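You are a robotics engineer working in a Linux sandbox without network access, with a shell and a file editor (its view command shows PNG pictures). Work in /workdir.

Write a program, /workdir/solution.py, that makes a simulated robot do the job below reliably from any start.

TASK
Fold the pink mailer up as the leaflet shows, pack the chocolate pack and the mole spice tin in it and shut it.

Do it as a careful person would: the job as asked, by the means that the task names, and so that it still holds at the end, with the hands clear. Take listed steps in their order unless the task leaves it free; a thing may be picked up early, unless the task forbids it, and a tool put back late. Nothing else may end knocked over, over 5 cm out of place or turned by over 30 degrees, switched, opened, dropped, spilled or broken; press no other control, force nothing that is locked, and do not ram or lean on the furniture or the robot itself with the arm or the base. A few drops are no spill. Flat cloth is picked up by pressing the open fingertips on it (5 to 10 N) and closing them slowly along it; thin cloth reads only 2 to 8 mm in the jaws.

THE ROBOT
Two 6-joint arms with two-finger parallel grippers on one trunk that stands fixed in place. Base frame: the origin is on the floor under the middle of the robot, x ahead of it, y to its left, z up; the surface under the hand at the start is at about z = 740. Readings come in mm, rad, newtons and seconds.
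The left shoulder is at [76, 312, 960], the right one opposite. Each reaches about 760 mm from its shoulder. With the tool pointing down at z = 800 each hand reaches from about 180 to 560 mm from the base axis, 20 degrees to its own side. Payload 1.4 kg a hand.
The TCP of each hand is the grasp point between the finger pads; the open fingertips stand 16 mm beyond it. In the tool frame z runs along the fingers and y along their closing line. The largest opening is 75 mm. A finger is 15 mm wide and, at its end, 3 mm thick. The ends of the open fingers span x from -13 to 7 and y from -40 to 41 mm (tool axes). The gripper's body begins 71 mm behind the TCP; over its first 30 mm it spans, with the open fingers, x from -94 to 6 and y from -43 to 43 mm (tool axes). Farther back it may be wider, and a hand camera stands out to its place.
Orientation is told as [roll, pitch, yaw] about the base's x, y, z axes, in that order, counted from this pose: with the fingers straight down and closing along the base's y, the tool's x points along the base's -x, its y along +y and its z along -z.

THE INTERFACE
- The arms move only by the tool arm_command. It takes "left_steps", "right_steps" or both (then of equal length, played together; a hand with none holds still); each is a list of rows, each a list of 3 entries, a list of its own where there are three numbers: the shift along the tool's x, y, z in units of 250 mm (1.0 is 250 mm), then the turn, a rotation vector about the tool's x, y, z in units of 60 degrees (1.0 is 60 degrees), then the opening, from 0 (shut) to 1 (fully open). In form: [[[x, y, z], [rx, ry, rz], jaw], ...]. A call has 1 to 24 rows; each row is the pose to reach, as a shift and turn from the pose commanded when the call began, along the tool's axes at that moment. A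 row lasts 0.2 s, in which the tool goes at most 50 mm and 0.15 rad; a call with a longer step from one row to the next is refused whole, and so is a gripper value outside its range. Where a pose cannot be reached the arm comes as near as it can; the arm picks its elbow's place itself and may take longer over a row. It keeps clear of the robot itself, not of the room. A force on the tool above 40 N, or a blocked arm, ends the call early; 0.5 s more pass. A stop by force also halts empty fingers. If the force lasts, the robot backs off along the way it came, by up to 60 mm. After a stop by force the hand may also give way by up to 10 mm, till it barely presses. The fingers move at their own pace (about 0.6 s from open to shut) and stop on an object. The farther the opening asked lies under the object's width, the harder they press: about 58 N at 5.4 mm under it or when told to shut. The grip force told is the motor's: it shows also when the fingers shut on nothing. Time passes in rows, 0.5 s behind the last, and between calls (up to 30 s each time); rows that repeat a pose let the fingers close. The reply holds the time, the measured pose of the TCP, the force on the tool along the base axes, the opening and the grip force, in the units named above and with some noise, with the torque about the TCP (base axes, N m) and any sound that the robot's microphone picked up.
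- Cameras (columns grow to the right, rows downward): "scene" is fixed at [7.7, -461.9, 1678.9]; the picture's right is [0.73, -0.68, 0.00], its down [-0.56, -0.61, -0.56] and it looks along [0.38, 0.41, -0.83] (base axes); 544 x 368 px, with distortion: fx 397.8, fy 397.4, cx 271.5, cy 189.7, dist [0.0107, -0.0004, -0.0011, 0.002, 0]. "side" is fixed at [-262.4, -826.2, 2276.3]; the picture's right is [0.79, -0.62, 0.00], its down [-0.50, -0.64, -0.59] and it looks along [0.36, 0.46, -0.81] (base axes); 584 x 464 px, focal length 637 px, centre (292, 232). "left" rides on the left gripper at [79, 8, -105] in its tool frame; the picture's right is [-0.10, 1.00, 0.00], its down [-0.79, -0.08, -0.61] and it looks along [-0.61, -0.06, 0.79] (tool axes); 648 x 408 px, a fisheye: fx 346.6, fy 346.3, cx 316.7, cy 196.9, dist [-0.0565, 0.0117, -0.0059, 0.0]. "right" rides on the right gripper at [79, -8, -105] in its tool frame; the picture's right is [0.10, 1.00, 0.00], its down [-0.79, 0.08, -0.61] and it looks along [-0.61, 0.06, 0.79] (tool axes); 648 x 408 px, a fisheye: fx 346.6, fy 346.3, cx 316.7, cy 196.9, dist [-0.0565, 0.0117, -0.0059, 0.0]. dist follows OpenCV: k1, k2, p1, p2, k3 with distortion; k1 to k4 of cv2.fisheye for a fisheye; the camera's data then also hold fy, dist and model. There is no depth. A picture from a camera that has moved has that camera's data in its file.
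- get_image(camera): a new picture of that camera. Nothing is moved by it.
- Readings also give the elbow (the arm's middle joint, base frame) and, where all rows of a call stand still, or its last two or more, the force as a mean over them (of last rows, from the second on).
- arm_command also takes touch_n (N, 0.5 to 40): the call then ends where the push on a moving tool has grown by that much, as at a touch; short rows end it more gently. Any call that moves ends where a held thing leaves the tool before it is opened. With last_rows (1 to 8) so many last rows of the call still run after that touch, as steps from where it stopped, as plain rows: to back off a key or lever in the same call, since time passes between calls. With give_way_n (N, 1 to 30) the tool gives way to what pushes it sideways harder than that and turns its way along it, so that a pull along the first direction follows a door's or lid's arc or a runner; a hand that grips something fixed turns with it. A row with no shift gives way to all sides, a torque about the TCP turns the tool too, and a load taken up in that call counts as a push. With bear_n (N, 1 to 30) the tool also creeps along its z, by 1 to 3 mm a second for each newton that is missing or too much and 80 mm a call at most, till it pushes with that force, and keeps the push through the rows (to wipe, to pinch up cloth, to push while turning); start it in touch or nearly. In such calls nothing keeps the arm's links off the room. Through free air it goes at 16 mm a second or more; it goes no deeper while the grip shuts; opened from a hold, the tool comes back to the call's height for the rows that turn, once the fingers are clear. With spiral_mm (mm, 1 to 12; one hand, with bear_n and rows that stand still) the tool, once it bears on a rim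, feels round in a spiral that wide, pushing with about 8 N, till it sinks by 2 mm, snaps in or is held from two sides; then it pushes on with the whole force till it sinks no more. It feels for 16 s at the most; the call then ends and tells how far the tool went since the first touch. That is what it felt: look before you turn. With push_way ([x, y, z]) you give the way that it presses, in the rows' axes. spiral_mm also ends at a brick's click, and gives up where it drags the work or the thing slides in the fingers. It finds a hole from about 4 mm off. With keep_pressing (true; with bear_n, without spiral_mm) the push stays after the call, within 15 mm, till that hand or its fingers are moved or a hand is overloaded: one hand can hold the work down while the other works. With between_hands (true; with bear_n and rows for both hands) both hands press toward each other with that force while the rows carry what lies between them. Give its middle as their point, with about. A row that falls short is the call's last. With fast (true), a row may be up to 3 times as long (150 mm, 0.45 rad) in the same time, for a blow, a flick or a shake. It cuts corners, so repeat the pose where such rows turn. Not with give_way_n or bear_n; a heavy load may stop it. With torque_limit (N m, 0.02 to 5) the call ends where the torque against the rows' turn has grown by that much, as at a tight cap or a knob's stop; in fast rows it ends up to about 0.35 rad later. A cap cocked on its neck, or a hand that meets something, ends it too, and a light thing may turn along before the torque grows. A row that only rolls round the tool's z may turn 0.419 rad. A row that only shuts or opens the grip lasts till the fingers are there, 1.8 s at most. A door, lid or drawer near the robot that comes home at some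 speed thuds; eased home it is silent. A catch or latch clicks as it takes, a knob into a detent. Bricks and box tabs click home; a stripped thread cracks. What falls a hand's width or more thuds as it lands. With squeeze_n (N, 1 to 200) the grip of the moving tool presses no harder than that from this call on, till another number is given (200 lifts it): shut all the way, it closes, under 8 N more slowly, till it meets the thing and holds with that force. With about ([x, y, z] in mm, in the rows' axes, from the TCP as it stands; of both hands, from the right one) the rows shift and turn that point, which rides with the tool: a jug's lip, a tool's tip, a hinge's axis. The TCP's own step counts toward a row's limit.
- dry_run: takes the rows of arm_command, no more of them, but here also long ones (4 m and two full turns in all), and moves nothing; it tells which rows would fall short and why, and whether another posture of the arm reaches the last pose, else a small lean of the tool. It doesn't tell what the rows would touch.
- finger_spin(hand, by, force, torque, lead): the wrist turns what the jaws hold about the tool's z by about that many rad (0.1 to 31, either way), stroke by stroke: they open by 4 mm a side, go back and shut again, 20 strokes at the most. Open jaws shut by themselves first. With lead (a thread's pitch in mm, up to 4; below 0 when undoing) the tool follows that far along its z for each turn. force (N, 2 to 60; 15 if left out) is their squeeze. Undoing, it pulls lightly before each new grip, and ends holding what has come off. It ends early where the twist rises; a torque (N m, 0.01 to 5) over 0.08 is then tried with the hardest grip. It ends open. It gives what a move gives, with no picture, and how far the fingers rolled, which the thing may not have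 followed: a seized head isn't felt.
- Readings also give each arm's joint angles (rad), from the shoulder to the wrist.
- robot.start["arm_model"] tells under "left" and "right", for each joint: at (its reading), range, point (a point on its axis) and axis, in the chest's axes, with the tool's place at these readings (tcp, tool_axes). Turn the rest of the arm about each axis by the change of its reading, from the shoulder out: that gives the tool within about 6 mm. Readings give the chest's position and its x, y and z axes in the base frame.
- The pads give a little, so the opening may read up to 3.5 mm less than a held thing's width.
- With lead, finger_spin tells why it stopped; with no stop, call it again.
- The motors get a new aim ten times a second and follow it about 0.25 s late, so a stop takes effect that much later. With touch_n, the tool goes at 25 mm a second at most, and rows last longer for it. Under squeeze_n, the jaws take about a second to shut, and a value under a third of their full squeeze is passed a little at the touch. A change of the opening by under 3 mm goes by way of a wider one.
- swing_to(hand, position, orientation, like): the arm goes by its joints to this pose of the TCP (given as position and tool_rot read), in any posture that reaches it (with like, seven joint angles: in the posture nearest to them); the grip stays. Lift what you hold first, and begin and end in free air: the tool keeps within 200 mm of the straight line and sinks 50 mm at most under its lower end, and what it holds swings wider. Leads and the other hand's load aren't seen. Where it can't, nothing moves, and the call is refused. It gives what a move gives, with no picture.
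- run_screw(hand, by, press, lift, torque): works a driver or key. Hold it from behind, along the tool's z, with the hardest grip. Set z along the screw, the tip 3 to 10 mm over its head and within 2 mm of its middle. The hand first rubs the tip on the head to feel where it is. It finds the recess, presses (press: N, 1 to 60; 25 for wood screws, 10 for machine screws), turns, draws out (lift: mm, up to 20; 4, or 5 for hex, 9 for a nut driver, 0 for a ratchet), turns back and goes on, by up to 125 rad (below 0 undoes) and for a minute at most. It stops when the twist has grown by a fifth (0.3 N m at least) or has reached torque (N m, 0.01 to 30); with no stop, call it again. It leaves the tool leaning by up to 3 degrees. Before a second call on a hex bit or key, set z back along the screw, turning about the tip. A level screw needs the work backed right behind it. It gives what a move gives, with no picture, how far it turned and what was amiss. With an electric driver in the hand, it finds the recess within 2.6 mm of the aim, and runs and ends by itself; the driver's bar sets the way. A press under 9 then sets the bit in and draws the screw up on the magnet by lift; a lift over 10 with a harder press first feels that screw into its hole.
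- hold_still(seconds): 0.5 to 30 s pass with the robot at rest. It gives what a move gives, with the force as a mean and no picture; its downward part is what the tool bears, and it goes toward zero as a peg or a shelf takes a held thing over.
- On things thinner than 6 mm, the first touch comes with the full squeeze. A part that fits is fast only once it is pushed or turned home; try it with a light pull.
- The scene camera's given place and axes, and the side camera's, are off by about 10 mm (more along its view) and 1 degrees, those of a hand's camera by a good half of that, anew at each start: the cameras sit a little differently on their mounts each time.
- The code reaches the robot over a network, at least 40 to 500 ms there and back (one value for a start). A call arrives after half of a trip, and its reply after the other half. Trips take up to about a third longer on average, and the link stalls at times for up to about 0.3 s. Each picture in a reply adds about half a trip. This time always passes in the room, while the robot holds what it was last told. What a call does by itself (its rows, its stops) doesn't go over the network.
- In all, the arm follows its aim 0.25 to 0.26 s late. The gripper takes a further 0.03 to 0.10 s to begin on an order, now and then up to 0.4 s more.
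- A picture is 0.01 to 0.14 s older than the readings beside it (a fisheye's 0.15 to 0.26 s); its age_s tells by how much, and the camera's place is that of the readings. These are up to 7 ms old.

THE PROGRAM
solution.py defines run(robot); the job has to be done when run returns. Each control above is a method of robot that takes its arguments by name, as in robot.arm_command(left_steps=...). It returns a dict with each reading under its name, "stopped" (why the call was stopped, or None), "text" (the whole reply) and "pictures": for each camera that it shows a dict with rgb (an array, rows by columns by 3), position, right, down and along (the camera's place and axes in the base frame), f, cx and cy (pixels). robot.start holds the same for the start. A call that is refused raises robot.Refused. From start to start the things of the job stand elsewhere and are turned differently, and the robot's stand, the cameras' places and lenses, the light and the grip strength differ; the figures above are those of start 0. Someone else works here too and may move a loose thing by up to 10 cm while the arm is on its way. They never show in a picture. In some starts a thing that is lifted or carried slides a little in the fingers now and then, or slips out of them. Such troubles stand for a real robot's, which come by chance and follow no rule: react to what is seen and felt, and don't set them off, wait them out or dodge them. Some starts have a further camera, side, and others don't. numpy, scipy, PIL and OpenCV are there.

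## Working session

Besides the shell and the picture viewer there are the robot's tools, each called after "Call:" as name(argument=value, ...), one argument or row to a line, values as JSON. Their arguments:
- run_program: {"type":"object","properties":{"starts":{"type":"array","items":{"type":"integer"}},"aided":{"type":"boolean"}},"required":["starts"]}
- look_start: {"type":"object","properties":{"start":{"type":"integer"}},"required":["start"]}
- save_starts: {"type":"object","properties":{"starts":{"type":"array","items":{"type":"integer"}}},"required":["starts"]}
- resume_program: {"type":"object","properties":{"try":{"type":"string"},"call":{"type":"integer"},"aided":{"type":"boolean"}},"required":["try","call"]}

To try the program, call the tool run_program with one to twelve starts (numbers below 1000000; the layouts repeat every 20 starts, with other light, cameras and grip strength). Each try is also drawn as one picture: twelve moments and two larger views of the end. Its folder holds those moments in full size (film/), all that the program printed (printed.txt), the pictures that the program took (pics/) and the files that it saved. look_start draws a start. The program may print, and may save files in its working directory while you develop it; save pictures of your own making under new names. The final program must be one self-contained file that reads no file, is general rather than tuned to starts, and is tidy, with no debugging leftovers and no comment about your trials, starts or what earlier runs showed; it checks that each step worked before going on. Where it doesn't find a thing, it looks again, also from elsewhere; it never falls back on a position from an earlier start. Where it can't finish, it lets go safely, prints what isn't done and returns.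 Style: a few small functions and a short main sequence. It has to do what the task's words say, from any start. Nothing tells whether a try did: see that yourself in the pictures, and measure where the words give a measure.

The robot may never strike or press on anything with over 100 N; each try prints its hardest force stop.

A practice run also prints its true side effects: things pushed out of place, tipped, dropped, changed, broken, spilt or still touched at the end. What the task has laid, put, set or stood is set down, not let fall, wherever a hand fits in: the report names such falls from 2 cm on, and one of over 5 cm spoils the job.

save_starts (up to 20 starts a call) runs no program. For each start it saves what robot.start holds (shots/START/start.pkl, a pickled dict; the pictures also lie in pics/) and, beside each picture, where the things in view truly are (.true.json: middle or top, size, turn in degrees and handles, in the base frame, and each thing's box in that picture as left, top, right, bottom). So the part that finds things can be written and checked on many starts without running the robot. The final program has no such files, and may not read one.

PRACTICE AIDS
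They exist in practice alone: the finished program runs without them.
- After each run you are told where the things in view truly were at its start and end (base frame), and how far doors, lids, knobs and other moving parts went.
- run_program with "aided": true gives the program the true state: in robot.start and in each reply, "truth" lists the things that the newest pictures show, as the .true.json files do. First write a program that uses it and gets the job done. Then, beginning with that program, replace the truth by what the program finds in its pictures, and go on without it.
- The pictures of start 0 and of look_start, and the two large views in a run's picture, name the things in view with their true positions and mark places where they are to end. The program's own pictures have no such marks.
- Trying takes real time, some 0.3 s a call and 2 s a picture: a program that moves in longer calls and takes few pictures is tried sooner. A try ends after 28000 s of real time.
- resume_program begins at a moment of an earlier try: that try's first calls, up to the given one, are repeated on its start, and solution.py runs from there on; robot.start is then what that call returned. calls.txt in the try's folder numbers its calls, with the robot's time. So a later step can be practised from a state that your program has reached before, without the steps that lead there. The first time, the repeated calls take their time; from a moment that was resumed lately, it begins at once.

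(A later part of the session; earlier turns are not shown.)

```bash
cd /workdir; cat src/c_cell.py src/d_moves.py
```

```text
# ---------------------------------------------------------------- the robot and what it knows

RESTS = [((-70, 140, 130), tool(-90, 25)), ((-70, 200, 210), tool(-80, 20, 60)), ((-40, 110, 250), tool(-90, 10))]


class Cell:
    """The two hands, and the mailer as it was last seen."""

    def __init__(self, robot):
        self.robot, self.reply = robot, robot.start
        self.box = flat_box((340, 0, 0))
        self.hands = self.left, self.right = Hand(self, "left"), Hand(self, "right")
        self.sightings, self.blank_places = [], []
        self.pictures = []
        self.things = {}  # where the things to be packed were last seen on the table
        self.clicks = 0
        self.lose_command()

    def call(self, control, **arguments):
        try:
            reply = getattr(self.robot, control)(**arguments)
        except self.robot.Refused as why:
            raise Setback(why) from why
        if "left_position" in reply:
            self.reply = reply
        self.clicks += "click" in reply["text"]
        return reply

    def lose_command(self):
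        """After a stop the commanded poses are about the measured ones."""
        self.command_known = False
        for hand in self.hands:
            hand.sent = np.r_[hand.joints(), hand.last.jaw]

    def restate_command(self):
        for hand in self.hands:
            pose = hand.arm.chain(hand.sent[:6])[0]
            angles = Rotation.from_matrix(pose[:3, :3] @ FINGERS_DOWN).as_euler("xyz")
            self.call("swing_to", hand=hand.name, position=list(pose[:3, 3]), orientation=list(angles),
                      like=self.reply[hand.name + "_joint angles"])
        self.command_known = True

    def spaced(self, commands):
        """The commands, with rows put in wherever a step would be too long."""
        rows = [np.array([hand.sent for hand in self.hands])]
        for command in commands:
            steps = [hand.shift(a, b) for hand, a, b in zip(self.hands, rows[-1], command)]
            count = int(max(max(norm(step[:3]) / 46, norm(step[3:]) / 8) for step in steps)) + 1
            rows += list(np.linspace(rows[-1], command, count + 1)[1:])
        return rows[1:]

    def play(self, **options):
        """Runs the planned rows of both hands together."""
        count = max(len(hand.rows) for hand in self.hands)
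        rows = {hand: hand.rows + [hand.last] * (count - len(hand.rows)) for hand in self.hands}
        commands = list(zip(*(list(hand.commands(rows[hand], rows[hand.other])) for hand in self.hands)))
        for hand in self.hands:
            hand.rows = []
        for _ in range(count // 8 + 8):
            commands = self.spaced(commands)
            if not commands:
                return
            batch = commands[:24]
            steps = {hand.name + "_steps": [hand.step_to(row[i]) for row in batch] for i, hand in enumerate(self.hands)}
            reply = self.call("arm_command", **steps, **options)
            for hand, command in zip(self.hands, batch[-1]):
                hand.sent = command
            if not reply["stopped"] and "out of reach" not in reply["text"]:
                commands = commands[24:]
                continue
            self.lose_command()
            let_slip = re.search(r"stopped in row (\d+).*left the tool", reply["text"])  # also when card gives way
            if not let_slip:
                raise Setback(reply["stopped"] or "a pose is out of reach")
            commands = commands[int(let_slip[1]) - 1:]
        raise Setback("the move was stopped again and again")

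    def dwell(self, seconds):
        self.call("hold_still", seconds=seconds)

    def rest(self, viewpoint=0):
        """Both hands go to where their cameras see the box."""
        place = np.clip(self.box.place, (330, -60, -8), (450, 60, 8))
        for hand in self.hands:
            hand.loosen().to(*hand.placed(place, *RESTS[viewpoint]), jaw=0, push=NONE).wait(1)
        self.play()
        if not self.command_known:
            self.restate_command()

    def back_off(self):
        """Both hands let go and draw out along their fingers."""
        for hand in self.hands:
            hand.stay()
        for hand in sorted(self.hands, key=lambda hand: -hand.at()[2]):
            for _ in range(3):
                try:
                    p, R, jaw, _ = hand.aim()
                    out = p - np.clip(170 - p[2], 20, 110) * R[:, 2]
                    hand.to(jaw=min(75, jaw + 10 * (jaw > 1))).to(out, step=15).to((*out[:2], max(out[2], 130))).go()
                    break
                except Setback:
                    hand.stay()

    def picture(self, hand):
        return Picture(hand, self.call("get_image", camera=hand.name)["pictures"][hand.name])

    def measure(self, hands, hopes, widest=32):
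        """Fits the box to new pictures. Each hope gives creases that may have moved, and where to."""
        self.pictures = [self.picture(hand) for hand in hands]
        names = sorted({name for hope in hopes for name in hope})
        starts = [self.box] + [self.box.folded(hope) for hope in hopes]
        _, box = max((search(self.pictures, start, names, widest) for start in starts), key=lambda found: found[0])
        spread = np.r_[4, 4, 2, 0, np.full(len(PANELS) - 1, 3.0)]
        box, _, quality = refine(self.pictures, box, spread, (0.2, 0.05))
        if quality > 0.5:
            self.box = box
        return quality > 0.5

    def note_things(self):
        for picture in self.pictures:
            for thing in self.things:
                place = find_thing(picture, thing) if picture.hand.name == thing.side else None
                if place is not None and norm(place[:2] - self.things[thing][:2]) > 12:
                    self.things[thing] = place

    def look(self, *hopes):
        for viewpoint in range(len(RESTS)):
            self.rest(viewpoint)
            if self.measure(self.hands, hopes, 64 if viewpoint else 32):
                return self.note_things()
            hopes += ({name: self.box[name] for name in list(PANELS)[1:]},)
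        raise Unfinished("the mailer cannot be made out")


# ---------------------------------------------------------------- calibration on the flat blank

HIGH_VIEWS = [((-20, 150, 230), tool(-90, 0, 0), 0), ((-30, 90, 200), tool(-90, 20), 0),
              ((40, 60, 120), tool(0, 5, 0), 75), ((10, 120, 70), tool(-60, 25, 0), 40), ((-20, 110, 70), tool(0, 0, 35), 20)]
LOW_VIEWS = [(*RESTS[0], 0), ((-10, 20, 60), tool(0, 35, 0), 50), ((60, 10, 80), tool(-90, 30, 60), 0),
             ((30, 130, 60), tool(-90, 58), 75), ((0, 120, 60), tool(-66, 60), 25),
             ((-10, 0, 60), tool(-90, 25, 0), 0), ((0, 140, 70), tool(0, -12, 0), 0)]


def fit_arms(cell):
    """Fits the arms' errors and the blank's places to all sightings; gives each one's miss in mm."""
    def misses(x):
        errors, places = dict(zip(cell.hands, x[:36].reshape(2, -1))), x[36:].reshape(-1, 3)
        return np.array([shift_between(on_table(places[epoch]) @ camera @ inv(hand.arm.mount),
                                       hand.arm.true_pose(q, errors[hand], sag))
                         for hand, epoch, q, sag, camera in cell.sightings]) * vec(1, 1, 1, 2, 2, 2)

    def costs(x):
        return np.r_[misses(x).ravel(), 0.5 * x[:36] / np.tile(ERROR_SPREAD, 2)]

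    x = np.r_[cell.left.arm.errors, cell.right.arm.errors, np.ravel(cell.blank_places)]
    x = least_squares(costs, x, max_nfev=4).x
    cell.left.arm.errors, cell.right.arm.errors = x[:36].reshape(2, -1)
    cell.blank_places = list(x[36:].reshape(-1, 3))
    cell.box = flat_box(cell.blank_places[-1])
    return norm(misses(x), axis=1)


def photograph(cell, views):
    """Each hand in turn takes pictures of the blank while the other keeps out of sight."""
    place, pictures = np.clip(cell.box.place, (335, -80, -10), (360, 80, 10)), []
    for hand in cell.hands:
        hand.other.aside().go()
        for p, R, jaw in views:
            hand.to(*hand.placed(place, p, R), jaw).wait(2).go()
            pictures.append(cell.picture(hand))
    cell.right.aside().go()
    return pictures


def find_blank(cell):
    for viewpoint in (1, 2, 0):
        cell.rest(viewpoint)
        pictures = [cell.picture(hand) for hand in cell.hands]
        starts = [flat_box((340, y, yaw)) for y in (-80, 140) for yaw in range(-120, 181, 60)]
        _, box = max((search(pictures[::-1], start, [], 64, 16) for start in starts), key=lambda found: found[0])
        if any(sight(picture, box) is not None for picture in pictures):
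            cell.box = box
            return
    raise Unfinished("the flat mailer is not to be seen")


def sight(picture, box):
    """The camera's pose in the frame of the flat blank, or None."""
    picture.locate()
    _, box = search([picture], box, [])
    _, (camera,), quality = refine([picture], box, 0 * box.state, (30, 5), (20, 10, 5, 3))
    return inv(on_table(box.place)) @ camera if quality > 0.6 else None


def calibrate(cell, views):
    """Learns where the fingers truly are. It begins anew if the blank is moved meanwhile."""
    known = cell.sightings, cell.blank_places
    for _ in range(3):
        cell.sightings, cell.blank_places = list(known[0]), known[1] + [cell.box.place]
        pictures = photograph(cell, views)
        for hand in cell.hands:
            own = [picture for picture in pictures if picture.hand is hand]
            if not known[0]:
                hand.arm.mount = fit_mount(own, hand.arm.told_mount)
            for picture in own:
                camera = sight(picture, cell.box)
                if camera is not None:
                    cell.sightings.append((hand, len(known[1]), picture.q, hand.arm.sag(picture.q), camera))
                    if len(cell.sightings) < 10:
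                        fit_arms(cell)
        new = [sighting[0] for sighting in cell.sightings[len(known[0]):]]
        if min(map(new.count, cell.hands)) > len(views) / 2 and np.sort(fit_arms(cell))[-2] < 3:
            cell.pictures = pictures
            return
        find_blank(cell)
    raise Unfinished("the arms could not be calibrated on the blank")


# ---------------------------------------------------------------- basic moves

ON_BASE = vec(7, -9, CARD + 0.5), tool(-90, 26, 96, 35)
ON_RIM = vec(-20, 84.5, 66.5), tool(-90, 28, forward=28)
Key = namedtuple("Key", "angle radius gap heading lean inward jaw", defaults=(0, 0))


def hold(hand, p, R, force, height=85):
    """Presses the shut fingertips on the base at p."""
    p = vec(*p[:2], CARD + 0.5)
    hand.loosen().to(p + height * Z, R, 0).to(p + 9 * Z).to(p, step=3).to(push=-force * Z).go().bear().go()
    hand.share = 0.8


def hold_rim(hand):
    """Presses the shut fingertips on top of a side wall, which also seats it."""
    p, R = ON_RIM
    hand.loosen().to(p + 50 * V + 40 * Z, R, 0).to(p + 14 * Z).go()
    hand.settle(p + 7 * Z, (3, 0.8, 1.5)).to(p, step=3).to(push=-22 * Z).go().bear().go()
    hand.share = 0.6


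def release(hand, z=80):
    p = hand.aim().p
    hand.loosen().to(p, push=NONE).by(8 * Z).to((*p[:2], z), step=25).go()


def drag(cell, goal):
    """Both hands press on the side walls and slide the mailer to a place on the table."""
    start, square, grips = cell.box.place, (0, 0, 0), {}
    turn = (goal[2] - start[2] + 180) % 360 - 180
    goal = vec(*goal[:2], start[2] + np.clip(turn, -45, 45))
    for hand in cell.hands:
        p, R = vec(-8, 122, CARD + 1.5), hand.placed(square, NONE, tool(-90, 30, 0))[1]
        p[0] += np.clip(250 - carried(hand.box_frame(), p)[0], 0, 50)  # keeps the hand off the trunk
        if cell.box[hand.name + " outer"] > 20:
            p, R = ON_RIM if cell.box[hand.name + " outer"] > 80 else ON_BASE
        hand.loosen().to((*p[:2], 90), R, 0).to(p + 9 * Z).to(p, step=3).to(push=-7 * Z)
        grips[hand] = p
    cell.play()
    places = np.linspace(start, goal, int(norm((goal - start) * (1, 1, 2.2)) / 8) + 3)
    for hand, p in grips.items():
        path = [hand.placed(place, p, np.eye(3))[0] for place in places]
        hand.bear()
        for a, b in zip(path, path[1:]):
            hand.to(b, push=4.5 * unit(b - a) - 7 * Z)
    cell.play()
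    for hand in cell.hands:
        lag = (hand.aim().p - hand.at()) * (1, 1, 0)
        hand.shift_aim(np.clip(1.2 * lag, -20, 20)).wait(1)
    cell.play()
    cell.box = Box(np.r_[goal, cell.box.state[3:]])
    for hand in cell.hands:
        hand.loosen().to(hand.at() + 2 * Z, push=NONE).by(8 * Z).to((*hand.aim().p[:2], 90))
    cell.play()


def springback(angle):
    return np.interp(angle, [0, 25, 46, 82, 129], [0, 24, 29, 45, 58])


class Crease:
    """A fold line through a point. Its panel lies along flat at first and along up at 90 degrees."""

    def __init__(self, at, flat, up, stiffness):
        self.at, self.flat, self.up, self.stiffness = vec(*at), flat, up, stiffness  # N mm a degree

    def way(self, angle):
        return cos(angle) * self.flat + sin(angle) * self.up

    def point(self, angle, radius, gap=0):
        """A point at a radius from the crease and a gap behind the panel."""
        return self.at + radius * self.way(angle) - gap * self.way(angle + 90)


def key_at(keys, angle):
    columns = np.transpose([Key(*key) for key in keys])
    return Key(angle, *(np.interp(angle, columns[0], column) for column in columns[1:]))


def key_pose(crease, keys, angle):
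    key = key_at(keys, angle)
    return crease.point(angle, key.radius, key.gap), tool(key.heading, key.lean)


def fold(hand, crease, keys, angles, rest=0, dwell=4, step=6):
    """A fingertip swings a panel from the first angle to the second, holds it there while the
    crease sets, and lets it spring back up to the third. The keys say how it lies behind the panel."""
    first, top, last = angles
    for angle in np.linspace(first, top, int((top - first) / step) + 2)[1:]:
        key = key_at(keys, angle)
        force = crease.stiffness * np.clip(angle - rest, 0, springback(angle)) / key.radius
        push = (force + 1.5) * crease.way(angle + 90) - force * key.inward * crease.way(angle)
        hand.to(*key_pose(crease, keys, angle), key.jaw, push)
    hand.wait(3).go(chunk=3)
    hand.cell.dwell(dwell)
    hand.relax()
    for angle in np.linspace(top, last, int((top - last) / 12) + 2)[1:]:
        hand.to(*key_pose(crease, keys, angle), push=push * max(0, 1 - (top - angle) / 40))
    hand.go()


def scoop(hand, R, path):
    """Lifts an edge that lies flat: the lower fingertip slides into it from the side and follows its path."""
    edge, hand.finger = path[0], 1
    beside = edge + 12 * V
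    hand.to(beside + 45 * Z, R, 75).settle(beside + 8 * Z, (2, 1.5, 5), step=15).to(beside - 6 * Z, step=3).go()
    hand.level = np.clip(hand.level + hand.at()[2] - edge[2], -6, 6)
    hand.to(beside, step=2).to(edge, step=2.5).go()
    for i, p in enumerate(path[1:]):
        hand.to(p, step=2.5 if i < 2 else 6)
    hand.go()


def slide_under(hand, p, R, way):
    """The lower fingertip slides along the table, under a raised ear, to p."""
    hand.finger = 1
    hand.to(p - 75 * way + 8 * Z, R, 75, step=10).to(p - 72 * way - 3 * Z, step=3)
    hand.to(p - 68 * way).to(p - 24 * way, step=8).to(p, step=4).go()
```

```bash
cd /workdir; cat src/e_folds.py src/f_things.py src/z_main.py
```

```text
# ---------------------------------------------------------------- the tray

BACK = Crease((51.5, 68, 1.5), U, Z, 12)
SIDE = Crease((0, 88.2, 1.5), V, Z, 0)
FRONT = Crease((-51.5, 70, 1.5), -U, Z, 13)
BACK_KEYS = [(14, 90, 6, -78, 70, 0.3), (55, 90, 6, -80, 70, 0.3), (78, 90, 6, -95, 72, 0.3),
             (100, 90, 6, -99, 70, 0.3), (125, 87, 6, -100, 68, 0.3), (145, 85, 6, -100, 66, 0.3)]
FRONT_KEYS = [(25, 52, 3, -62, 64, 0.3), (75, 52, 6, -62, 62, 0.3), (100, 51, 7, -60, 58, 0.3),
              (125, 50, 5, -58, 52, 0.1), (148, 50, 4, -56, 50, 0)]


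def raise_ear(hand, u, heading):
    """Bends a flat ear up a little, so that a finger can get under its wall."""
    ear = Crease((u, 80, 1.5), V, Z, 0)
    scoop(hand, tool(heading, 60), [ear.point(angle, 47) for angle in np.linspace(0, 44, 9)])
    hand.to((u, 140, 32), step=8).go()


def start_back_wall(hand, _):
    hold(hand.other, (0, 5), tool(-90, 20, 0), 24)
    if hand.cell.box["left back ear"] < 11:
        raise_ear(hand, 82, -90)
    way = rot(-80 * Z) @ U
    slide_under(hand, vec(94, 72, 3.2), tool(-80, 68), way)
    fold(hand, Crease((51.5, 74, 1.5), U, Z, 13), [(5, 42, 2, -80, 68, 0, 75)], (5, 62, 18), dwell=1, step=4)
    hand.by(15 * Z - 75 * way, step=20).by(50 * Z).go()
    release(hand.other)


def start_front_wall(hand, _):
    hold(hand.other, (-15, -10), tool(-90, 30, 0, 6), 23)
    if hand.cell.box["left front ear"] < 11:
        raise_ear(hand, -78, -98)
    slide_under(hand, vec(-99, 70, 3.2), tool(-62, 66), -V)
    keys = [(4, 48, 2, -62, 66, 0.3, 75), (50, 50, 4, -62, 66, 0.4, 75), (92, 50, 6, -60, 62, 0.3, 45)]
    fold(hand, FRONT, keys, (4, 92, 35), dwell=2, step=5)
    hand.to((-100, 165, 55), jaw=0).loosen().to((-60, 160, 70), tool(-90, 45))
    for gap in (-34, 18, -10):  # bends the ear back, or it would jam on the side wall
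        hand.to(FRONT.point(50, 36, gap) + 50 * V, step=14).wait(2)
    hand.by(40 * V + 40 * Z).go()
    release(hand.other)


def swing_back_wall(hand, keys, top, dwell):
    """The shut fingers go behind the lid from the side and swing it up with the back wall."""
    rest = hand.cell.box["back"]
    first = np.clip(rest - 24, 14, 52)
    p, R = key_pose(BACK, keys, first)
    hand.loosen().to((40, 220, 110), tool(-75, 65), 0).to(p + 100 * V - 20 * U + 10 * Z, R).to(p + 80 * V - 14 * U)
    hand.to(p, step=20).go()
    fold(hand, BACK, keys, (first, top, 66), rest, dwell)
    hand.to((95, 170, 100), tool(-78, 68)).to((40, 225, 110)).go()


def fold_back_wall(hand, more):
    holder = hand.other
    hold(holder, (-22, -10), tool(0, 57, -90), 24, height=35)
    swing_back_wall(hand, BACK_KEYS, 150 + more, 6)
    release(holder, 40)
    holder.to((-25, 110, 80), tool(-90, 30, 0)).go()


def swing_front_wall(hand, top, dwell):
    """The shut fingers go behind the raised front wall and swing it on."""
    rest = hand.cell.box["front"]
    first = np.clip(rest - 20, 12, 58)
    p, R = key_pose(FRONT, FRONT_KEYS, first)
    hand.loosen().to((-80, 190, 90), R, 0).to(p + 85 * V + 15 * Z).to(p, step=20).go()
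    fold(hand, FRONT, FRONT_KEYS, (first, top, 84), rest, dwell)
    hand.by(30 * Z).to((-50, 180, 100)).go()


def fold_front_wall(hand, more):
    hold(hand.other, (19, -10), tool(-90, 38, 0, 6), 20)
    swing_front_wall(hand, 149 + more, 6)
    release(hand.other)


def fold_ear(hand, end, top):
    """Folds the front ear (end -1) or the back ear (end 1) in."""
    crease = Crease((end * 52.5, 85, 15), V, -end * U, 3.6)
    keys = [(-35, 46, 32, -76, 55), (0, 36, 13, -72, 55), (50, 34, 7, -72, 55), (100, 34, 4, -72, 55), (150, 34, 5, -72, 52)]
    if end > 0:
        keys = [(-35, 38, 20, -78, 55), (0, 34, 7, -88, 55), (50, 34, 6, -95, 55), (100, 34, 4, -85, 55), (150, 34, 5, -62, 55)]
    p, R = key_pose(crease, keys, -35)
    hand.loosen().to(p + (5 * end, 55, 35), R, 0).to(p).go()
    fold(hand, crease, keys, (-35, top, 75), step=9)
    hand.by(45 * V + 20 * Z).to((0, 190, 55)).go()


def fold_ears(hand, more):
    ears = {hand.name + " front ear": -1, hand.name + " back ear": 1}
    hold(hand.other, *ON_BASE, 20)
    for name, end in ears.items():
        if hand.cell.box[name] < 82:
            fold_ear(hand, end, 150 + 2 * more)
    release(hand.other, 90)


def inner_wall_point(outer, top, radius):
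    """A point on the inner wall, with the outer wall at one angle and the two top creases together at another."""
    return SIDE.point(outer, 63.1) + 6.8 * SIDE.way(outer + top / 2) + radius * SIDE.way(outer + top)


def start_side(hand):
    hold(hand.other, *ON_BASE, 22)
    angles = [0, 1.5, 3, 5, 10, 15, 21, 27, 33, 40]
    scoop(hand, tool(-90, 60), [inner_wall_point(angle, 1.1 * angle, 56) - 25 * U for angle in angles])
    hand.to((-25, 235, 50), step=20).by(15 * V + 40 * Z).go()
    release(hand.other, 90)


def roll_side(hand):
    """The upper finger rolls the inner wall over the ears while the lower one backs the outer wall."""
    def reach(*keys):
        for v, z, lean, jaw, push_v, push_z in keys:
            shy = min(lean, 40) / 5  # keeps the gripper's body off the wing
            hand.to((-16 - shy, v, z), tool(-90, lean, forward=26 + shy), jaw, (0, push_v, push_z), step=9, turn=4.6)
        hand.go(chunk=3)

    box, outer = hand.cell.box, hand.cell.box[hand.name + " outer"]
    hold(hand.other, *ON_BASE, 22)
    if box[hand.other.name + " outer"] < 80:  # the ears of a wall that leans out stand in the way
        swing_back_wall(hand, [BACK_KEYS[1], (88, 90, 6, -87, 69)], 88, 0.5)
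        swing_front_wall(hand, 84, 0.5)
    if box[hand.name + " rim"] + box[hand.name + " inner"] < 75:
        hand.loosen().to((-15, 250, 100), tool(-90, 60, forward=18), 0).to((-15, 250, 20)).to((-15, 198, 9), step=15).go()
        hand.finger = -1
        reach((159, 74, 56, 0, -3, 1), (113, 96, 48, 0, -4, -1), (85, 95, 46, 66, -3, -3), (60, 80, 44, 43, -2, -4))
    else:  # it has been rolled before and has sprung open
        hand.loosen().finger = 1
        hand.to((-15, 200, 70), tool(-90, 56, forward=20), 75).to((-15, 185, 5)).to((-15, 135, 5), step=12).go()
        reach(*((*SIDE.point(angle, 44, 3)[1:], 56, 75, -6 * sin(angle), 6 * cos(angle)) for angle in (15, 40, 65, 90)))
        hand.finger = -1
    hand.other.share = 0
    reach((54, 70, 40, 48, 0, -5), (54, 60, 38, 47, 0, -7), (58, 44, 24, 36, 3, -5), (65, 27, 6, 26, 3, -3))
    lock_side(hand)
    release(hand.other, 90)


def lock_side(hand):
    """The fingers shut round both walls and slide down, so that the tab clicks into its slot."""
    hand.loosen().to((-15, 80, 24), tool(-90, 0, forward=26), 23, NONE, step=9).go()
    for v, z, jaw in ((83, 26.5, 17), (85, 29, 12), (86, 31, 6), (86, 32, 6), (86, 32, 6)):
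        hand.to((-15, v, z), jaw=jaw)
    hand.go(squeeze_n=13)
    try:
        hand.to((-15, 86, 28), push=-16 * Z).to((-15, 86, 14), step=3).go()
    except Setback:  # the walls have come home hard
        hand.halt()
    hand.to(hand.at(), push=NONE).to(jaw=30).wait(1).to((-36, 86, 88)).go(squeeze_n=200)


def seat_side(hand):
    hold_rim(hand)
    release(hand, 110)


# ---------------------------------------------------------------- the lid

LID = Crease((53, 0, 64.5), U, Z, 0)
LID_LENGTH = 99.6


def fold_wing(hand, more):
    """The other hand pinches the lid from above while this one folds its wing."""
    holder, upright = hand.other, rot(-7 * V)

    def on_lid(v, height):
        return vec(59, 0, 64) + upright @ vec(0, v, height)

    p = on_lid(-10, 96)
    holder.loosen().to((30, 200, 172), tool(-90, 25, 0, 7), 75).to((72, 130, 172)).to((72, -2, 172))
    holder.to(p + 20 * U, step=15).to(p, jaw=0, step=8).wait(2).go()
    crease = Crease(on_lid(76.7, 58), V, upright @ -U, 5.5)
    keys = [(-20, 42, 10, -86, 62), (50, 42, 6, -86, 62), (100, 42, 4, -76, 65), (145, 42, 4, -55, 65)]
    start, R = key_pose(crease, keys, -20)
    hand.loosen().to((40, 200, 130), R, 0).to(start + 45 * V + 10 * Z).to(start).go()
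    fold(hand, crease, keys, (-20, 145 + 2 * more, 70), step=8)
    hand.by(70 * V + 20 * Z).go()
    holder.to(jaw=50).wait(1).by((8, 8, 16)).to((60, 130, 172)).to((30, 200, 170)).go()


def fold_flap(hand, _):
    """Pinches the flap and turns it forward. It must stay springy, since it holds the lid shut."""
    def pose(lid, flap):
        return LID.point(lid, LID_LENGTH) + 25 * LID.way(lid + flap) + vec(3, 15, 0), tool(-90, 35, 0, lid + flap - 90)

    cell, holder, top = hand.cell, hand.other, 85
    hold_rim(holder)
    p, R = pose(90, 0)
    hand.loosen().to((50, 200, 190), R, 60).to(p + 60 * V + 10 * Z).to(p, step=15).to(jaw=0).wait(3).go()
    for flap in np.linspace(0, top, 18)[1:]:
        lid = 90 - min(6, flap / 7)
        hand.to(*pose(lid, flap), push=0.106 * springback(flap) * LID.way(lid - 90))
    hand.go(chunk=6)
    cell.dwell(3)
    for flap in np.linspace(top, 40, 8)[1:]:
        hand.relax().to(*pose(86, flap), push=NONE)
    hand.to(jaw=40).wait(1).by(-50 * hand.aim().R[:, 2]).by((10, 30, 30), jaw=0).go()
    release(holder, 110)


def fork(lid, flap, gap, on_lid, on_flap):
    """The pose, opening and push with which one fingertip bears on the lid and one on the flap."""
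    outside_lid, outside_flap = LID.way(lid - 90), LID.way(lid + flap - 90)
    first = LID.point(lid, LID_LENGTH - 25, 1.5)
    span = LID.point(lid, LID_LENGTH) + 40 * LID.way(lid + flap) + (1.5 + gap) * outside_flap - first
    along = vec(0, -sin(50), -cos(50))
    span[1] = -span @ along / along[1]
    R = np.c_[np.cross(along, unit(span)), -unit(span), along]
    if R[:, 0] @ (outside_lid + outside_flap) > 0:
        R = R @ rot(180 * Z)
    push = -on_lid * outside_lid - on_flap * outside_flap
    return first + span / 2 + 30 * V - 4 * R[:, 0], R, min(norm(span), 75), push


def shut_lid(hand, _):
    """Swings the lid down, tucks the flap in behind the front wall and presses the lid home."""
    cell, holder = hand.cell, hand.other
    hold_rim(holder)
    p, R, jaw, _ = fork(82, 35, 3, 0, 0)
    hand.loosen().to(p + (8, 90, 30), R, jaw).to(p + 8 * U, step=20).to(p).go()
    for keys in ([(100, 38, 3, 3, 0)], [(115, 50, 0, 2, 1), (125, 75, 0, 1, 5)], [(133, 100, 0, 3, 8), (140, 110, 0, 4, 8)],
                 [(147, 110, 0, 4, 8), (156, 106, 0, 4, 8)], [(158, 90, 0, 4, 3), (162, 70, 2, 5, 0)],
                 [(170, 40, 6, 8, 0)], [(176, 15, 8, 10, 0), (181, 0, 8, 14, 0)]):
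        for key in keys:
            hand.to(*fork(*key), step=6, turn=5.7)
        hand.go().correct()
    cell.dwell(4)
    hand.relax().to(push=NONE).by(15 * Z, step=3).by((0, 100, 80)).go()
    release(holder, 110)


# ---------------------------------------------------------------- the things to be packed

THINGS = CHOCOLATE, TIN
FLOORS = {CHOCOLATE: CARD, TIN: CARD + HEIGHT}  # the tin goes on top of the chocolate
SEARCH_VIEWS = [((440, 270, 190), tool(0, 0, 0)), ((330, 290, 200), tool(0, -10, 0)), ((470, 390, 180), tool(10, 10, 0)),
                ((400, 120, 230), tool(-20, 0, 0)), ((260, 220, 220), tool(-30, -15, 0))]
ORIGIN = 0, 0, 0


def seek(hand, thing):
    """Looks for a thing on the table, from one place after the other."""
    for view in SEARCH_VIEWS:
        hand.loosen().glide(*hand.placed(ORIGIN, *view), 75).wait(2).go()
        place = find_thing(hand.cell.picture(hand), thing)
        if place is not None:
            hand.cell.things[thing] = place
            return place
    raise Setback(f"the {thing.name} is not to be seen")


def grip_for(hand, thing, place):
    """The turn and lean, and if need be the tilt across, with which the arm reaches a thing best."""
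    def poses(turn, lean, tilt):
        p, R = hand.placed((*place[:2], turn), 6 * Z, rot(tilt * U) @ tool(0, lean, 0))
        return (p, R), (p + 50 * Z - 25 * R[:, 2] * (1, 1, 0), R)

    def ease(grip):
        try:
            joints = [hand.joints_for(*pose, 0, hand.arm.home) for pose in poses(*grip)]
        except Setback:
            return -np.inf
        room = (hand.arm.true_pose(joints[1]) @ hand.arm.mount)[0, 3] - 190  # between the camera and the trunk
        return min(15, room, *map(hand.arm.margin, joints)) - grip[1] / 20 - abs(grip[2]) / 2 - abs(grip[0] - outward) / 50

    outward = np.degrees(np.arctan2(*(place[:2] - hand.arm.points[0][:2])[::-1]))
    if thing is TIN:
        grips = [(outward + turn, lean, 0) for turn in (0, -35, 35, -70, 70) for lean in (28, 36, 44)]
    else:
        turn = outward + (place[2] - outward + 90) % 180 - 90
        grips = [(turn, lean, tilt) for lean in (20, 28, 36, 44) for tilt in (0, -8, 8, -16, 16, -24, 24)]
    grip = max(grips, key=ease)
    return *poses(*grip), grip[1]


def check_grip(hand, thing):
    if abs(hand.opening() - thing.width) > 7:
        raise Setback(f"the {thing.name} is not in the hand")


def pick(hand, thing, place):
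    """Takes a thing by its sides, once a look from close by shows it under the hand. Gives the lean."""
    for _ in range(4):
        (p, R), (above, _), lean = grip_for(hand, thing, place)
        hand.loosen().glide(above, R, 75).wait(2).go()
        seen = find_thing(hand.cell.picture(hand), thing)
        seen = seek(hand, thing) if seen is None else seen
        turned = abs((seen[2] - place[2] + 90) % 180 - 90) * (thing is CHOCOLATE)
        place, moved = seen, norm(seen[:2] - place[:2])
        if moved < 15 and turned < 10:
            p = hand.placed(place, 6 * Z, R)[0]
            hand.settle(p + 24 * Z, (2.5, 2.5, 2.5), step=12).to(p, step=6).go()
            hand.to(jaw=0).wait(6).go(squeeze_n=25)
            check_grip(hand, thing)
            return lean
    raise Setback(f"the {thing.name} does not keep its place")


def put(hand, thing, p, height):
    """Sets the held thing down at p from a height, lets go and rises again."""
    check_grip(hand, thing)
    hand.settle(vec(*p[:2], height), (2, 2, 5), step=25).to(p + 16 * Z, step=10).go()
    try:
        hand.to(p + 5 * Z, step=2).go(touch_n=12)
    except Setback:  # it stands
        hand.halt()
    check_grip(hand, thing)
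    hand.to(jaw=thing.width + 8).wait(2).go(squeeze_n=200)
    hand.to((*p[:2], max(height, 50)), step=15).go()


def in_the_way(thing, place):
    """Whether a thing lies where the blank or the hands will pass."""
    corners = cv2.boxPoints((tuple(place[:2]), (thing.length, thing.width), place[2] * (thing.length > thing.width)))
    x, y = corners.T * [[1], [np.sign(thing.spot[1])]]
    return y.min() < 350 and x.min() < 495 or y.min() < abs(thing.spot[1]) - 42 and x.min() < 610


def park(hand, thing):
    lean = pick(hand, thing, hand.cell.things[thing])
    p, R = hand.placed((*thing.spot, 0), NONE, tool(0, lean, 0))
    hand.loosen().by(20 * Z, step=10).to(p + 26 * Z, R, step=25).go()
    put(hand, thing, p, 26)
    seek(hand, thing)


def lies_in_tray(hand, thing):
    for v in (45, 25):
        hand.loosen().to((-25, v, 125), jaw=30).to(R=tool(-90, 12, 0)).wait(2).go()
        place = find_thing(hand.cell.picture(hand), thing, FLOORS[thing])
        if place is not None and norm(place[:2] - hand.cell.box.place[:2]) < 30:
            return True
    return False


def pack(hand, thing):
    """Puts a thing in the middle of the tray, clear of the flap and the wings, and says whether it is there."""
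    lean = pick(hand, thing, seek(hand, thing))
    p, R = (vec(-3, 0, FLOORS[thing]), tool(-90, lean, 0)) if thing is CHOCOLATE else (vec(0, 0, FLOORS[thing]), tool(0, lean, 0))
    hand.loosen().by(25 * Z, step=10).to((-5, 215, 35), R, step=25).go()
    check_grip(hand, thing)
    hand.to((-5, 170, 92), step=20).to((*p[:2], 92), step=25).go()
    put(hand, thing, p, 92)
    hand.cell.things.pop(thing)
    return lies_in_tray(hand, thing)


# ---------------------------------------------------------------- the job

def attempt(cell, action, *hopes):
    """Runs an action, backs off if it goes wrong, and looks at what has come of it."""
    outcome = None
    try:
        outcome = action()
    except Setback:
        cell.back_off()
    cell.look(*hopes)
    return outcome


def make_room(cell, x, exactly=False):
    """Clears the things out of the way and brings the mailer to where the hands can work on it."""
    for _ in range(10):
        blocking = [thing for thing, place in cell.things.items() if in_the_way(thing, place)]
        if blocking:
            hand = getattr(cell, blocking[0].side)
            attempt(cell, lambda: park(hand, blocking[0]))
        elif (np.abs(cell.box.place - (x, 0, 0)) > ((4, 8, 2.5) if exactly else (10, 15, 4.5))).any():
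            attempt(cell, lambda: drag(cell, vec(x, 0, 0)))
            exactly = False
        else:
            return
    raise Unfinished("the mailer could not be brought into place")


def ensure(hand, step, what, x, goals, tries=5):
    """Repeats a step, ever more firmly, till it is seen to have worked. The goals give, for each
    crease that it moves, the least angle that will do and the angle to expect."""
    cell = hand.cell
    for count in range(tries + 1):
        if all(cell.box[name] >= least for name, (least, _) in goals.items()):
            return
        if count < tries:
            make_room(cell, x, exactly=count > 0)
            attempt(cell, lambda: step(hand, 3 * count), {name: hope for name, (_, hope) in goals.items()})
    raise Unfinished(f"could not {what}")


def prepare(cell):
    find_blank(cell)
    calibrate(cell, HIGH_VIEWS)
    for thing in THINGS:
        seek(getattr(cell, thing.side), thing)
    make_room(cell, 340)
    calibrate(cell, LOW_VIEWS)
    cell.look()


def fold_walls(cell):
    def ears(end):
        return {f"{side} {end} ear": (-90, -12) for side in ("left", "right")}

    ensure(cell.left, start_back_wall, "lift the back wall", 342, {"back": (21, 28), "left back ear": (-90, 14)})
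    ensure(cell.left, fold_back_wall, "fold the back wall up", 406, {"back": (78, 87), **ears("back")})
    ensure(cell.left, start_front_wall, "lift the front wall", 434, {"front": (25, 48), "left front ear": (-90, 0)})
    ensure(cell.left, fold_front_wall, "fold the front wall up", 434, {"front": (80, 88), **ears("front")})


def fold_all_ears(cell):
    for hand in cell.hands:
        ears = {f"{hand.name} {end} ear": (80, 90) for end in ("front", "back")}
        ensure(hand, fold_ears, f"fold the {hand.name} ears in", 412, ears)


def fold_side(hand):
    """Lifts a side, rolls it over and, if its tab was not heard to click, presses it home."""
    cell, clicks = hand.cell, hand.cell.clicks
    names = [f"{hand.name} {panel}" for panel in ("outer", "rim", "inner")]
    lifted, sprung, rolled = (dict(zip(names, angles)) for angles in ((10, 21, 2), (50, 52, 64), (90, 86, 94)))
    for _ in range(8):
        closed = cell.box[names[0]] > 76
        if closed and cell.clicks != clicks:
            cell.box = cell.box.folded(rolled)
            return
        make_room(cell, 412)
        if closed:
            attempt(cell, lambda: seat_side(hand), rolled, sprung)
            clicks = None
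        elif sum(cell.box[name] for name in names) < 20:
            attempt(cell, lambda: start_side(hand), lifted)
        else:
            attempt(cell, lambda: roll_side(hand), rolled, sprung)
    raise Unfinished(f"could not roll the {hand.name} side over")


def pack_things(cell):
    for thing in THINGS:
        for _ in range(5):
            make_room(cell, 400)
            if attempt(cell, lambda: pack(getattr(cell, thing.side), thing)):
                break
        else:
            raise Unfinished(f"could not pack the {thing.name}")


def close_lid(cell):
    for hand in cell.hands:
        ensure(hand, fold_wing, f"fold the {hand.name} wing", 400, {hand.name + " wing": (86, 93)})
    ensure(cell.left, fold_flap, "fold the flap", 400, {"flap": (25, 40)})
    ensure(cell.left, shut_lid, "shut the lid", 400, {"lid": (84, 90), "flap": (60, 88), "back": (0, 90)})


def run(robot):
    cell = Cell(robot)
    try:
        prepare(cell)
        fold_walls(cell)
        fold_all_ears(cell)
        for hand in cell.hands:
            fold_side(hand)
        pack_things(cell)
        close_lid(cell)
    except (Unfinished, Setback) as why:
        cell.back_off()
        print("Not done:", why)
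```

```bash
cd /workdir; cat dev/harness.py dev/full.py solution.py build.sh sum.sh lg.sh dev/ed.py dev/offline.py dev/k.py; ls dev runs | tail -120
```

```text
"""dev wrapper round prog.py: logs every call with the truth, keeps pictures and states"""
import sys,pickle,time,traceback,os
sys.path.insert(0,'/workdir')
import numpy as np, prog
from prog import *
F=lambda v,n=0:','.join(f'{x+1e-9:.{n}f}' for x in v).replace('-0,','0,')
NAMES={'front':'front wall','back':'back wall','lid':'lid','flap':'tuck flap'}
for s_ in ('left','right'):
    for a_,b_ in (('front ear','front ear'),('back ear','back ear'),('wing','lid wing'),('outer','outer wall'),('rim','wall top'),('inner','inner wall')): NAMES[s_+' '+a_]=s_+' '+b_
SHORT={n:(''.join(w[0] for w in t.split()).upper() if ' ' in t else t) for n,t in NAMES.items()}
class Log:
    def __init__(s): s.out=open('out.txt','w'); s.truth={}; s.shown={}; s.calls=0; s.pics=[]; s.t0=time.time(); s.cpu0=time.process_time(); s.t=0; s.gauge=None; s.cell=None; s.cheat=False
    def say(s,*a): print(*a,file=s.out,flush=True)
    def note(s,r):
        s.seen={t['name'].replace('pink mailer ',''):t for t in r.get('truth',[])}; s.truth.update(s.seen); s.t=r.get('t',s.t)
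    def true_place(s):
        m=s.truth.get('pink mailer')
        if m is None: return None
        P=on_table((*m['centre'][:2],m['yaw']+90))
        if s.gauge is not None: P=s.gauge@P
        return vec(P[0,3],P[1,3],np.degrees(np.arctan2(P[1,0],P[0,0])))
    def true_angles(s): return {n:s.truth[t]['now'] for n,t in NAMES.items() if t in s.truth}
    def changes(s):
        now={SHORT[n]:f'{a:.0f}'.replace('-0','0') for n,a in s.true_angles().items()}
        if s.true_place() is not None and s.cell is not None:
            P=inv(on_table(s.cell.box.place))@on_table(s.true_place()); now['box']=F([P[0,3],P[1,3],np.degrees(np.arctan2(P[1,0],P[0,0]))])+(f"/t{s.truth['pink mailer']['tilt']}" if s.truth['pink mailer']['tilt'] else '')
        for k,n in (('choc','chocolate pack'),('tin','mole spice tin')):
            if n in s.truth: now[k]=F(s.truth[n]['centre'])
        o=' '.join(f'{k}={v}' for k,v in now.items() if s.shown.get(k,'0')!=v); s.shown.update(now); return o
    def where(s):
        st=[f.name for f in traceback.extract_stack() if f.filename.endswith('prog.py') and f.name not in('call','play','go','<lambda>','<listcomp>','<genexpr>','run','ensure')]
        return '>'.join(st[-2:])
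    def mark(s,name):
        c=s.cell; robot,pics=c.robot,c.pictures; c.robot=None; c.pictures=[]; c.reply={k:v for k,v in c.reply.items() if k!='pictures'}
        pickle.dump(dict(cell=c,calls=s.calls,truth=s.truth,gauge=s.gauge),open(f'{s.calls}.state','wb')); c.robot=robot; c.pictures=pics
        s.say(f'MARK {name} call={s.calls} t={s.t:.0f} real={time.time()-s.t0:.0f} cpu={time.process_time()-s.cpu0:.0f}')
log=None
def wrap(owner,name):
    def deco(f):
        old=getattr(owner,name); setattr(owner,name,lambda *a,**k:f(old,*a,**k))
    return deco
@wrap(Cell,'call')
def _(old,c,control,**kw):
    try: r=old(c,control,**kw)
    except Setback as e: log.calls+=1; log.say('REFUSED',control,str(e)[:300]); raise
    log.calls+=1; log.note(r); log.cell=c
    extra=[l[:170] for l in r['text'].split('\n') if not l.startswith(('t:','left_','right_','chest','left joints','right joints','stops so far','taken'))]
    if extra: log.say('  EXTRA',extra)
    if control=='get_image':
        d={k:v for k,v in r['pictures'][kw['camera']].items() if k!='rgb'}; d['png']=cv2.imencode('.png',r['pictures'][kw['camera']]['rgb'])[1]
        log.pics.append(dict(cam=kw['camera'],data=d,reply={k:v for k,v in c.reply.items() if k!='pictures'},where=log.where(),call=log.calls,place=log.true_place(),angles=log.true_angles(),box=c.box.state.copy(),
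            items={n:log.truth.get(n) for n in('chocolate pack','mole spice tin')},cal={h.name:(h.arm.errors.copy(),h.arm.mount.copy()) for h in c.hands}))
    if control=='hold_still': log.say(' dwell',log.changes())
    return r
@wrap(Cell,'play')
def _(old,c,**kw):
    act=[h for h in c.hands if h.rows]; w=log.where()
    try: old(c,**kw)
    finally:
        o=[]
        for h in act:
            a=h.aim(); p,R=h.local(h.joints(),h.opening()); f=np.array(c.reply[h.name+'_wrist_force'])@h.box_frame()[:3,:3]
            o.append(f"{h.name[0]} {F(p,1)} e {F(a.p+h.bias-p)} r{norm(turn_of(a.R.T@R)):.0f} F {F(f)} j{h.opening():.{int(3<h.opening()<12)}f}"+(f" g{c.reply[h.name+'_gripper_force']:.0f}" if h.opening()>3 and c.reply[h.name+'_gripper_force']>2 else '')+(f" b {F(h.bias)}" if h.bias.any() else ''))
        for h in c.hands:
            f=norm(c.reply[h.name+'_wrist_force'])
            if h not in act and f>30: o.append(f'({h.name[0]} F{f:.0f})')
        log.say(f'{log.calls} {w}:',' | '.join(o),log.changes())
@wrap(prog,'refine')
def _(old,pictures,box,spread,*a,**k):
    r=old(pictures,box,spread,*a,**k); log.quality=r[2]; log.fit=r[0]
    if not np.any(spread): log.say(f'  sight {pictures[0].hand.name[0]} q={r[2]:.2f} box {F(box.place)} cam {F(shift_between(pictures[0].pose,r[1][0]),1)}')
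    return r
@wrap(Cell,'measure')
def _(old,c,*a,**k):
    t=time.process_time(); ok=old(c,*a,**k); b=log.fit; T=log.true_angles(); tp=log.true_place()
    log.say(f'  SEE q={log.quality:.2f} cpu={time.process_time()-t:.1f} at {F(b.place,1)}',f'err {F(b.place-tp,1)}' if tp is not None else '',' '.join(f'{SHORT[n]}={b[n]:.0f}'+(f'({b[n]-T[n]:+.0f})' if n in T and abs(b[n]-T[n])>=1.5 else '') for n in NAMES if abs(b[n])>2 or abs(T.get(n,0))>2))
    if log.cheat and tp is not None and (not ok or np.abs(b.place-tp).max()>3 or max(abs(b[n]-T[n]) for n in T)>6):
        c.box=Box(np.r_[tp,b.state[3:]]).folded(T); log.say('  CHEAT'); return True
    return ok
@wrap(prog,'calibrate')
def _(old,c,views):
    old(c,views); m=fit_arms(c); log.gauge=None; tp=log.true_place()
    log.say('  CAL miss',F(m,1),'place',F(c.box.place,1),'true',tp)
    for h in c.hands: log.say('  ',h.name,F(h.arm.errors,1),'mount',F(shift_between(h.arm.told_mount,h.arm.mount),1))
    if tp is not None: log.gauge=on_table(c.box.place)@inv(on_table(tp))
@wrap(prog,'attempt')
def _(old,c,action,*hopes):
    n=[f for f in traceback.extract_stack() if f.filename.endswith('prog.py')][-1]
    fr=sys._getframe(2); log.mark(fr.f_locals.get('what',action.__code__.co_names[0])); return old(c,action,*hopes)
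@wrap(Cell,'back_off')
def _(old,c):
    e=sys.exc_info()[1]; log.say('SETBACK',str(e)[:200],[f.name for f in traceback.extract_tb(e.__traceback__) if f.filename.endswith('prog.py')][1:6] if e else ''); old(c)
@wrap(prog,'find_thing')
def _(old,p,thing,floor=0):
    r=old(p,thing,floor); t=log.truth.get({'c':'chocolate pack','s':'mole spice tin'}[thing.name[0]])
    if 'note' not in log.where():
        tp=None if t is None else carried(np.eye(4) if log.gauge is None else log.gauge,vec(*t['centre']))
        log.say('  FIND',thing.name,None if r is None else F(r),'true',None if t is None else F([*tp,t['yaw'],t.get('tilt',0)]))
    return r
def session(robot,body,state=None,cheat=False):
    global log
    log=Log(); log.cheat=cheat; log.note(robot.start)
    try:
        if state:
            st=pickle.load(open('/workdir/runs/'+state+'.state','rb')); c=st['cell']; c.robot=robot; log.calls=st['calls']; log.truth={**st['truth'],**log.truth}; log.gauge=st['gauge']
        else:
            pickle.dump({k:(v if k!='pictures' else {n:{a:b for a,b in p.items() if a!='rgb'} for n,p in v.items()}) for k,v in robot.start.items()},open('start.pkl','wb')); c=Cell(robot)
        log.cell=c; body(c)
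    except Exception as e:
        log.say('END',repr(e),[f'{f.name}:{f.lineno}' for f in traceback.extract_tb(e.__traceback__)][1:])
    log.say(f'FIN t={log.t:.0f} real={time.time()-log.t0:.0f} cpu={time.process_time()-log.cpu0:.0f} clock={time.strftime("%H:%M:%S")}')
    pickle.dump(log.pics,open('pics.pkl','wb'))
def mark(name): log.mark(name)
def state_of(robot):
    import glob,re
    n=os.getcwd().split('start')[-1]
    for f in sorted(glob.glob(f'/workdir/runs/*_start{n}/out.txt'),reverse=True):
        for call,t in re.findall(r'MARK .* call=(\d+) t=(\d+)',open(f).read()):
            if abs(int(t)-robot.start['t'])<1.2:
                s=f.split('/')[-2]+'/'+call; r=pickle.load(open(f'/workdir/runs/{s}.state','rb'))['cell'].reply
                if norm(np.subtract(r['left_position'],robot.start['left_position']))<1.5: return s
import sys; sys.path.insert(0,'/workdir/dev')
from harness import *
import prog as P, harness as H
def body(c):
    P.prepare(c); P.fold_walls(c); P.fold_all_ears(c)
    for h in c.hands: P.fold_side(h)
    P.pack_things(c); P.close_lid(c); mark('end')
def run(robot): session(robot,body,cheat=True)
import sys,os; sys.path.insert(0,'/workdir/dev')
from harness import *
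import prog as P, harness as H
def body(c):
    P.pack_things(c); P.close_lid(c); mark('end')
def run(robot): session(robot,body,state_of(robot),cheat=True)
#!/bin/bash
cd /workdir; cat src/[a-z]_*.py > prog.py
#!/bin/bash
# sum.sh RUN [pattern]: the key lines of each start's log
for d in /workdir/runs/$1*; do echo "### $(basename $d)"; grep -E "${2:-MARK|SEE|CHEAT|SETBACK|END|FIN|TOUCH|REFUSED|click}" $d/out.txt | sed -E 's/ real=[0-9]+ cpu=[0-9]+$//; s/cpu=[0-9.]+ at/at/' | awk '/^MARK/{printf "%s", substr($0,6); next}{print}' | cut -c1-${3:-190}; done
#!/bin/bash
# lg.sh RUN_startS FROM-pattern [lines] [skip-pattern]
grep -v sight /workdir/runs/$1/out.txt | awk "/$2/{p=1} p" | grep -vE "${4:-look>rest|>release}" | sed -E 's/ b [-0-9,]+//; s/cpu=[0-9.]+ //; s/ real=.*//; s/the force on the tool passed its limit at (4.) N.*/F\1/' | cut -c1-170 | head -${3:-40}
def sub(f,a,b):
    f='/workdir/src/'+{'a':'a_core','b':'b_vision','c':'c_cell','d':'d_moves','e':'e_folds','f':'f_things','z':'z_main'}[f]+'.py'
    s=open(f).read(); assert a in s,(f,a); open(f,'w').write(s.replace(a,b,1))
def between(f,a,b,new):
    f='/workdir/src/'+{'a':'a_core','b':'b_vision','c':'c_cell','d':'d_moves','e':'e_folds','f':'f_things','z':'z_main'}[f]+'.py'
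    s=open(f).read(); i=s.index(a); j=s.index(b,i) if b else len(s); open(f,'w').write(s[:i]+new+s[j:])
"""rebuilds Picture objects from a run's pics.pkl"""
import sys,pickle,glob; sys.path.insert(0,'/workdir'); sys.path.insert(0,'/workdir/dev')
from prog import *
from PIL import Image
np.set_printoptions(precision=1,suppress=True,linewidth=170)
class Dummy:
    class Refused(Exception): pass
    def __init__(s,start): s.start=start
def cell_for(run):
    n=int(run.split('start')[1]); d=glob.glob(f'/workdir/runs/*_start{n}/start.pkl')
    return Cell(Dummy(pickle.load(open(sorted(d)[-1],'rb'))))
def load(run):
    run=glob.glob(f'/workdir/runs/{run}*')[0]; return cell_for(run),pickle.load(open(run+'/pics.pkl','rb'))
def picture(c,e,cal=None):
    c.reply=e['reply']
    for h in c.hands: h.arm.errors,h.arm.mount=(cal or e['cal'])[h.name]
    return Picture(getattr(c,e['cam']),{**e['data'],'rgb':cv2.imdecode(e['data']['png'],1)})
def overlay(p,box,camera=None,reach=3):
    camera=p.pose if camera is None else camera; im=np.clip(p.rgb,0,255).astype(np.uint8).copy(); pts,_,half=box.seen_from(camera); lab=p.render(pts,half)[0]
    e=cv2.morphologyEx(lab,cv2.MORPH_GRADIENT,np.ones((2,2)))>0; im[e]=(im[e]*.4+vec(0,150,150)).astype(np.uint8)
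    for x,y in p.match(box,camera,reach)[2]: cv2.circle(im,(int(x+.5),int(y+.5)),1,(0,0,255),-1)
    return im
def grey(a): return np.repeat(np.clip(a*255,0,255).astype(np.uint8)[...,None],3,2)
def sheet(ims,cols=3,scale=.66,out='/tmp/m.png'):
    ims=[cv2.resize(i,None,fx=scale,fy=scale,interpolation=cv2.INTER_AREA) for i in ims]; ims+=[ims[0]*0]*(-len(ims)%cols)
    Image.fromarray(np.vstack([np.hstack(ims[i:i+cols]) for i in range(0,len(ims),cols)])).save(out)
import sys; sys.path.insert(0,'/workdir/dev')
from mock2 import *
import prog as P
Hand.level=property(lambda s:0.,lambda s,v:None); Hand.bear=lambda s:s.wait(1)
m,c=make(0); only=sys.argv[1:]
def do(name,f,after):
    if not only or name.split()[0] in only:
        c.rest()
        try: f()
        except Exception as e: traceback.print_exc(limit=-3)
    c.box=c.box.folded(after)
    if not only or name.split()[0] in only: c.look(); m.report(name)
def ensure(hand,step,what,x,goals):
    c.box=Box(np.r_[x,0,0,c.box.state[3:]]); do(step.__name__+' '+hand.name[0],lambda:step(hand,0),{n:h for n,(_,h) in goals.items()})
P.ensure=ensure; P.attempt=lambda c,a,*h:None
def dr():
    do('drag',lambda:drag(c,c.box.place+(10,0,0)),{}); c.box=Box(np.r_[408,0,0,c.box.state[3:]])
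P.fold_walls(c); P.fold_all_ears(c); c.box=c.box.folded({'back':86,'front':88,'left wing':12})
for h in c.hands:
    A=lambda *a:dict(zip([h.name+' '+n for n in('outer','rim','inner')],a))
    do('start_side',lambda:start_side(h),A(10,21,2)); do('roll_side',lambda:roll_side(h),A(50,52,64)); dr(); do('roll_again',lambda:roll_side(h),A(90,88,92)); do('seat_side',lambda:seat_side(h),{}); dr()
c.box=c.box.folded({'left wing':0}); P.close_lid(c)
dev:
__pycache__
bot.py
bot2.py
bot3.py
bot4.py
cal.py
cal0.pkl
clear.py
ed.py
fit005.pkl
fold.py
full.py
geo.py
harness.py
k.py
kin.py
mock.py
mock2.py
offline.py
scan.py
t.py
vis.py

runs:
002_start0
003_start0
004_start0
005_start0
006_start0
007_start0
008_start0
009_start0
010_start0
011_start0
012_start0
013_start0
014_start0
015_start0
016_start0
017_start0
018_start0
019_start0
020_start0
021_start0
022_start0
023_start0
024_start0
025_start0
026_start0
027_start0
028_start0
029_start0
030_start0
031_start0
032_start0
033_start0
034_start0
035_start0
036_start0
037_start0
038_start0
039_start0
040_start0
041_start0
042_start0
043_start0
044_start0
045_start0
046_start0
047_start0
048_start0
049_start0
050_start0
051_start0
052_start0
053_start0
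054_start0
055_start0
056_start0
057_start0
058_start0
059_start0
060_start0
061_start0
062_start0
063_start0
064_start0
065_start0
066_start12
066_start13
066_start15
066_start17
066_start2
066_start3
068_start0
068_start12
068_start15
068_start2
068_start3
068_start5
069_start1
069_start12
069_start15
069_start2
069_start7
069_start9
070_start2
071_start2
072_start2
```

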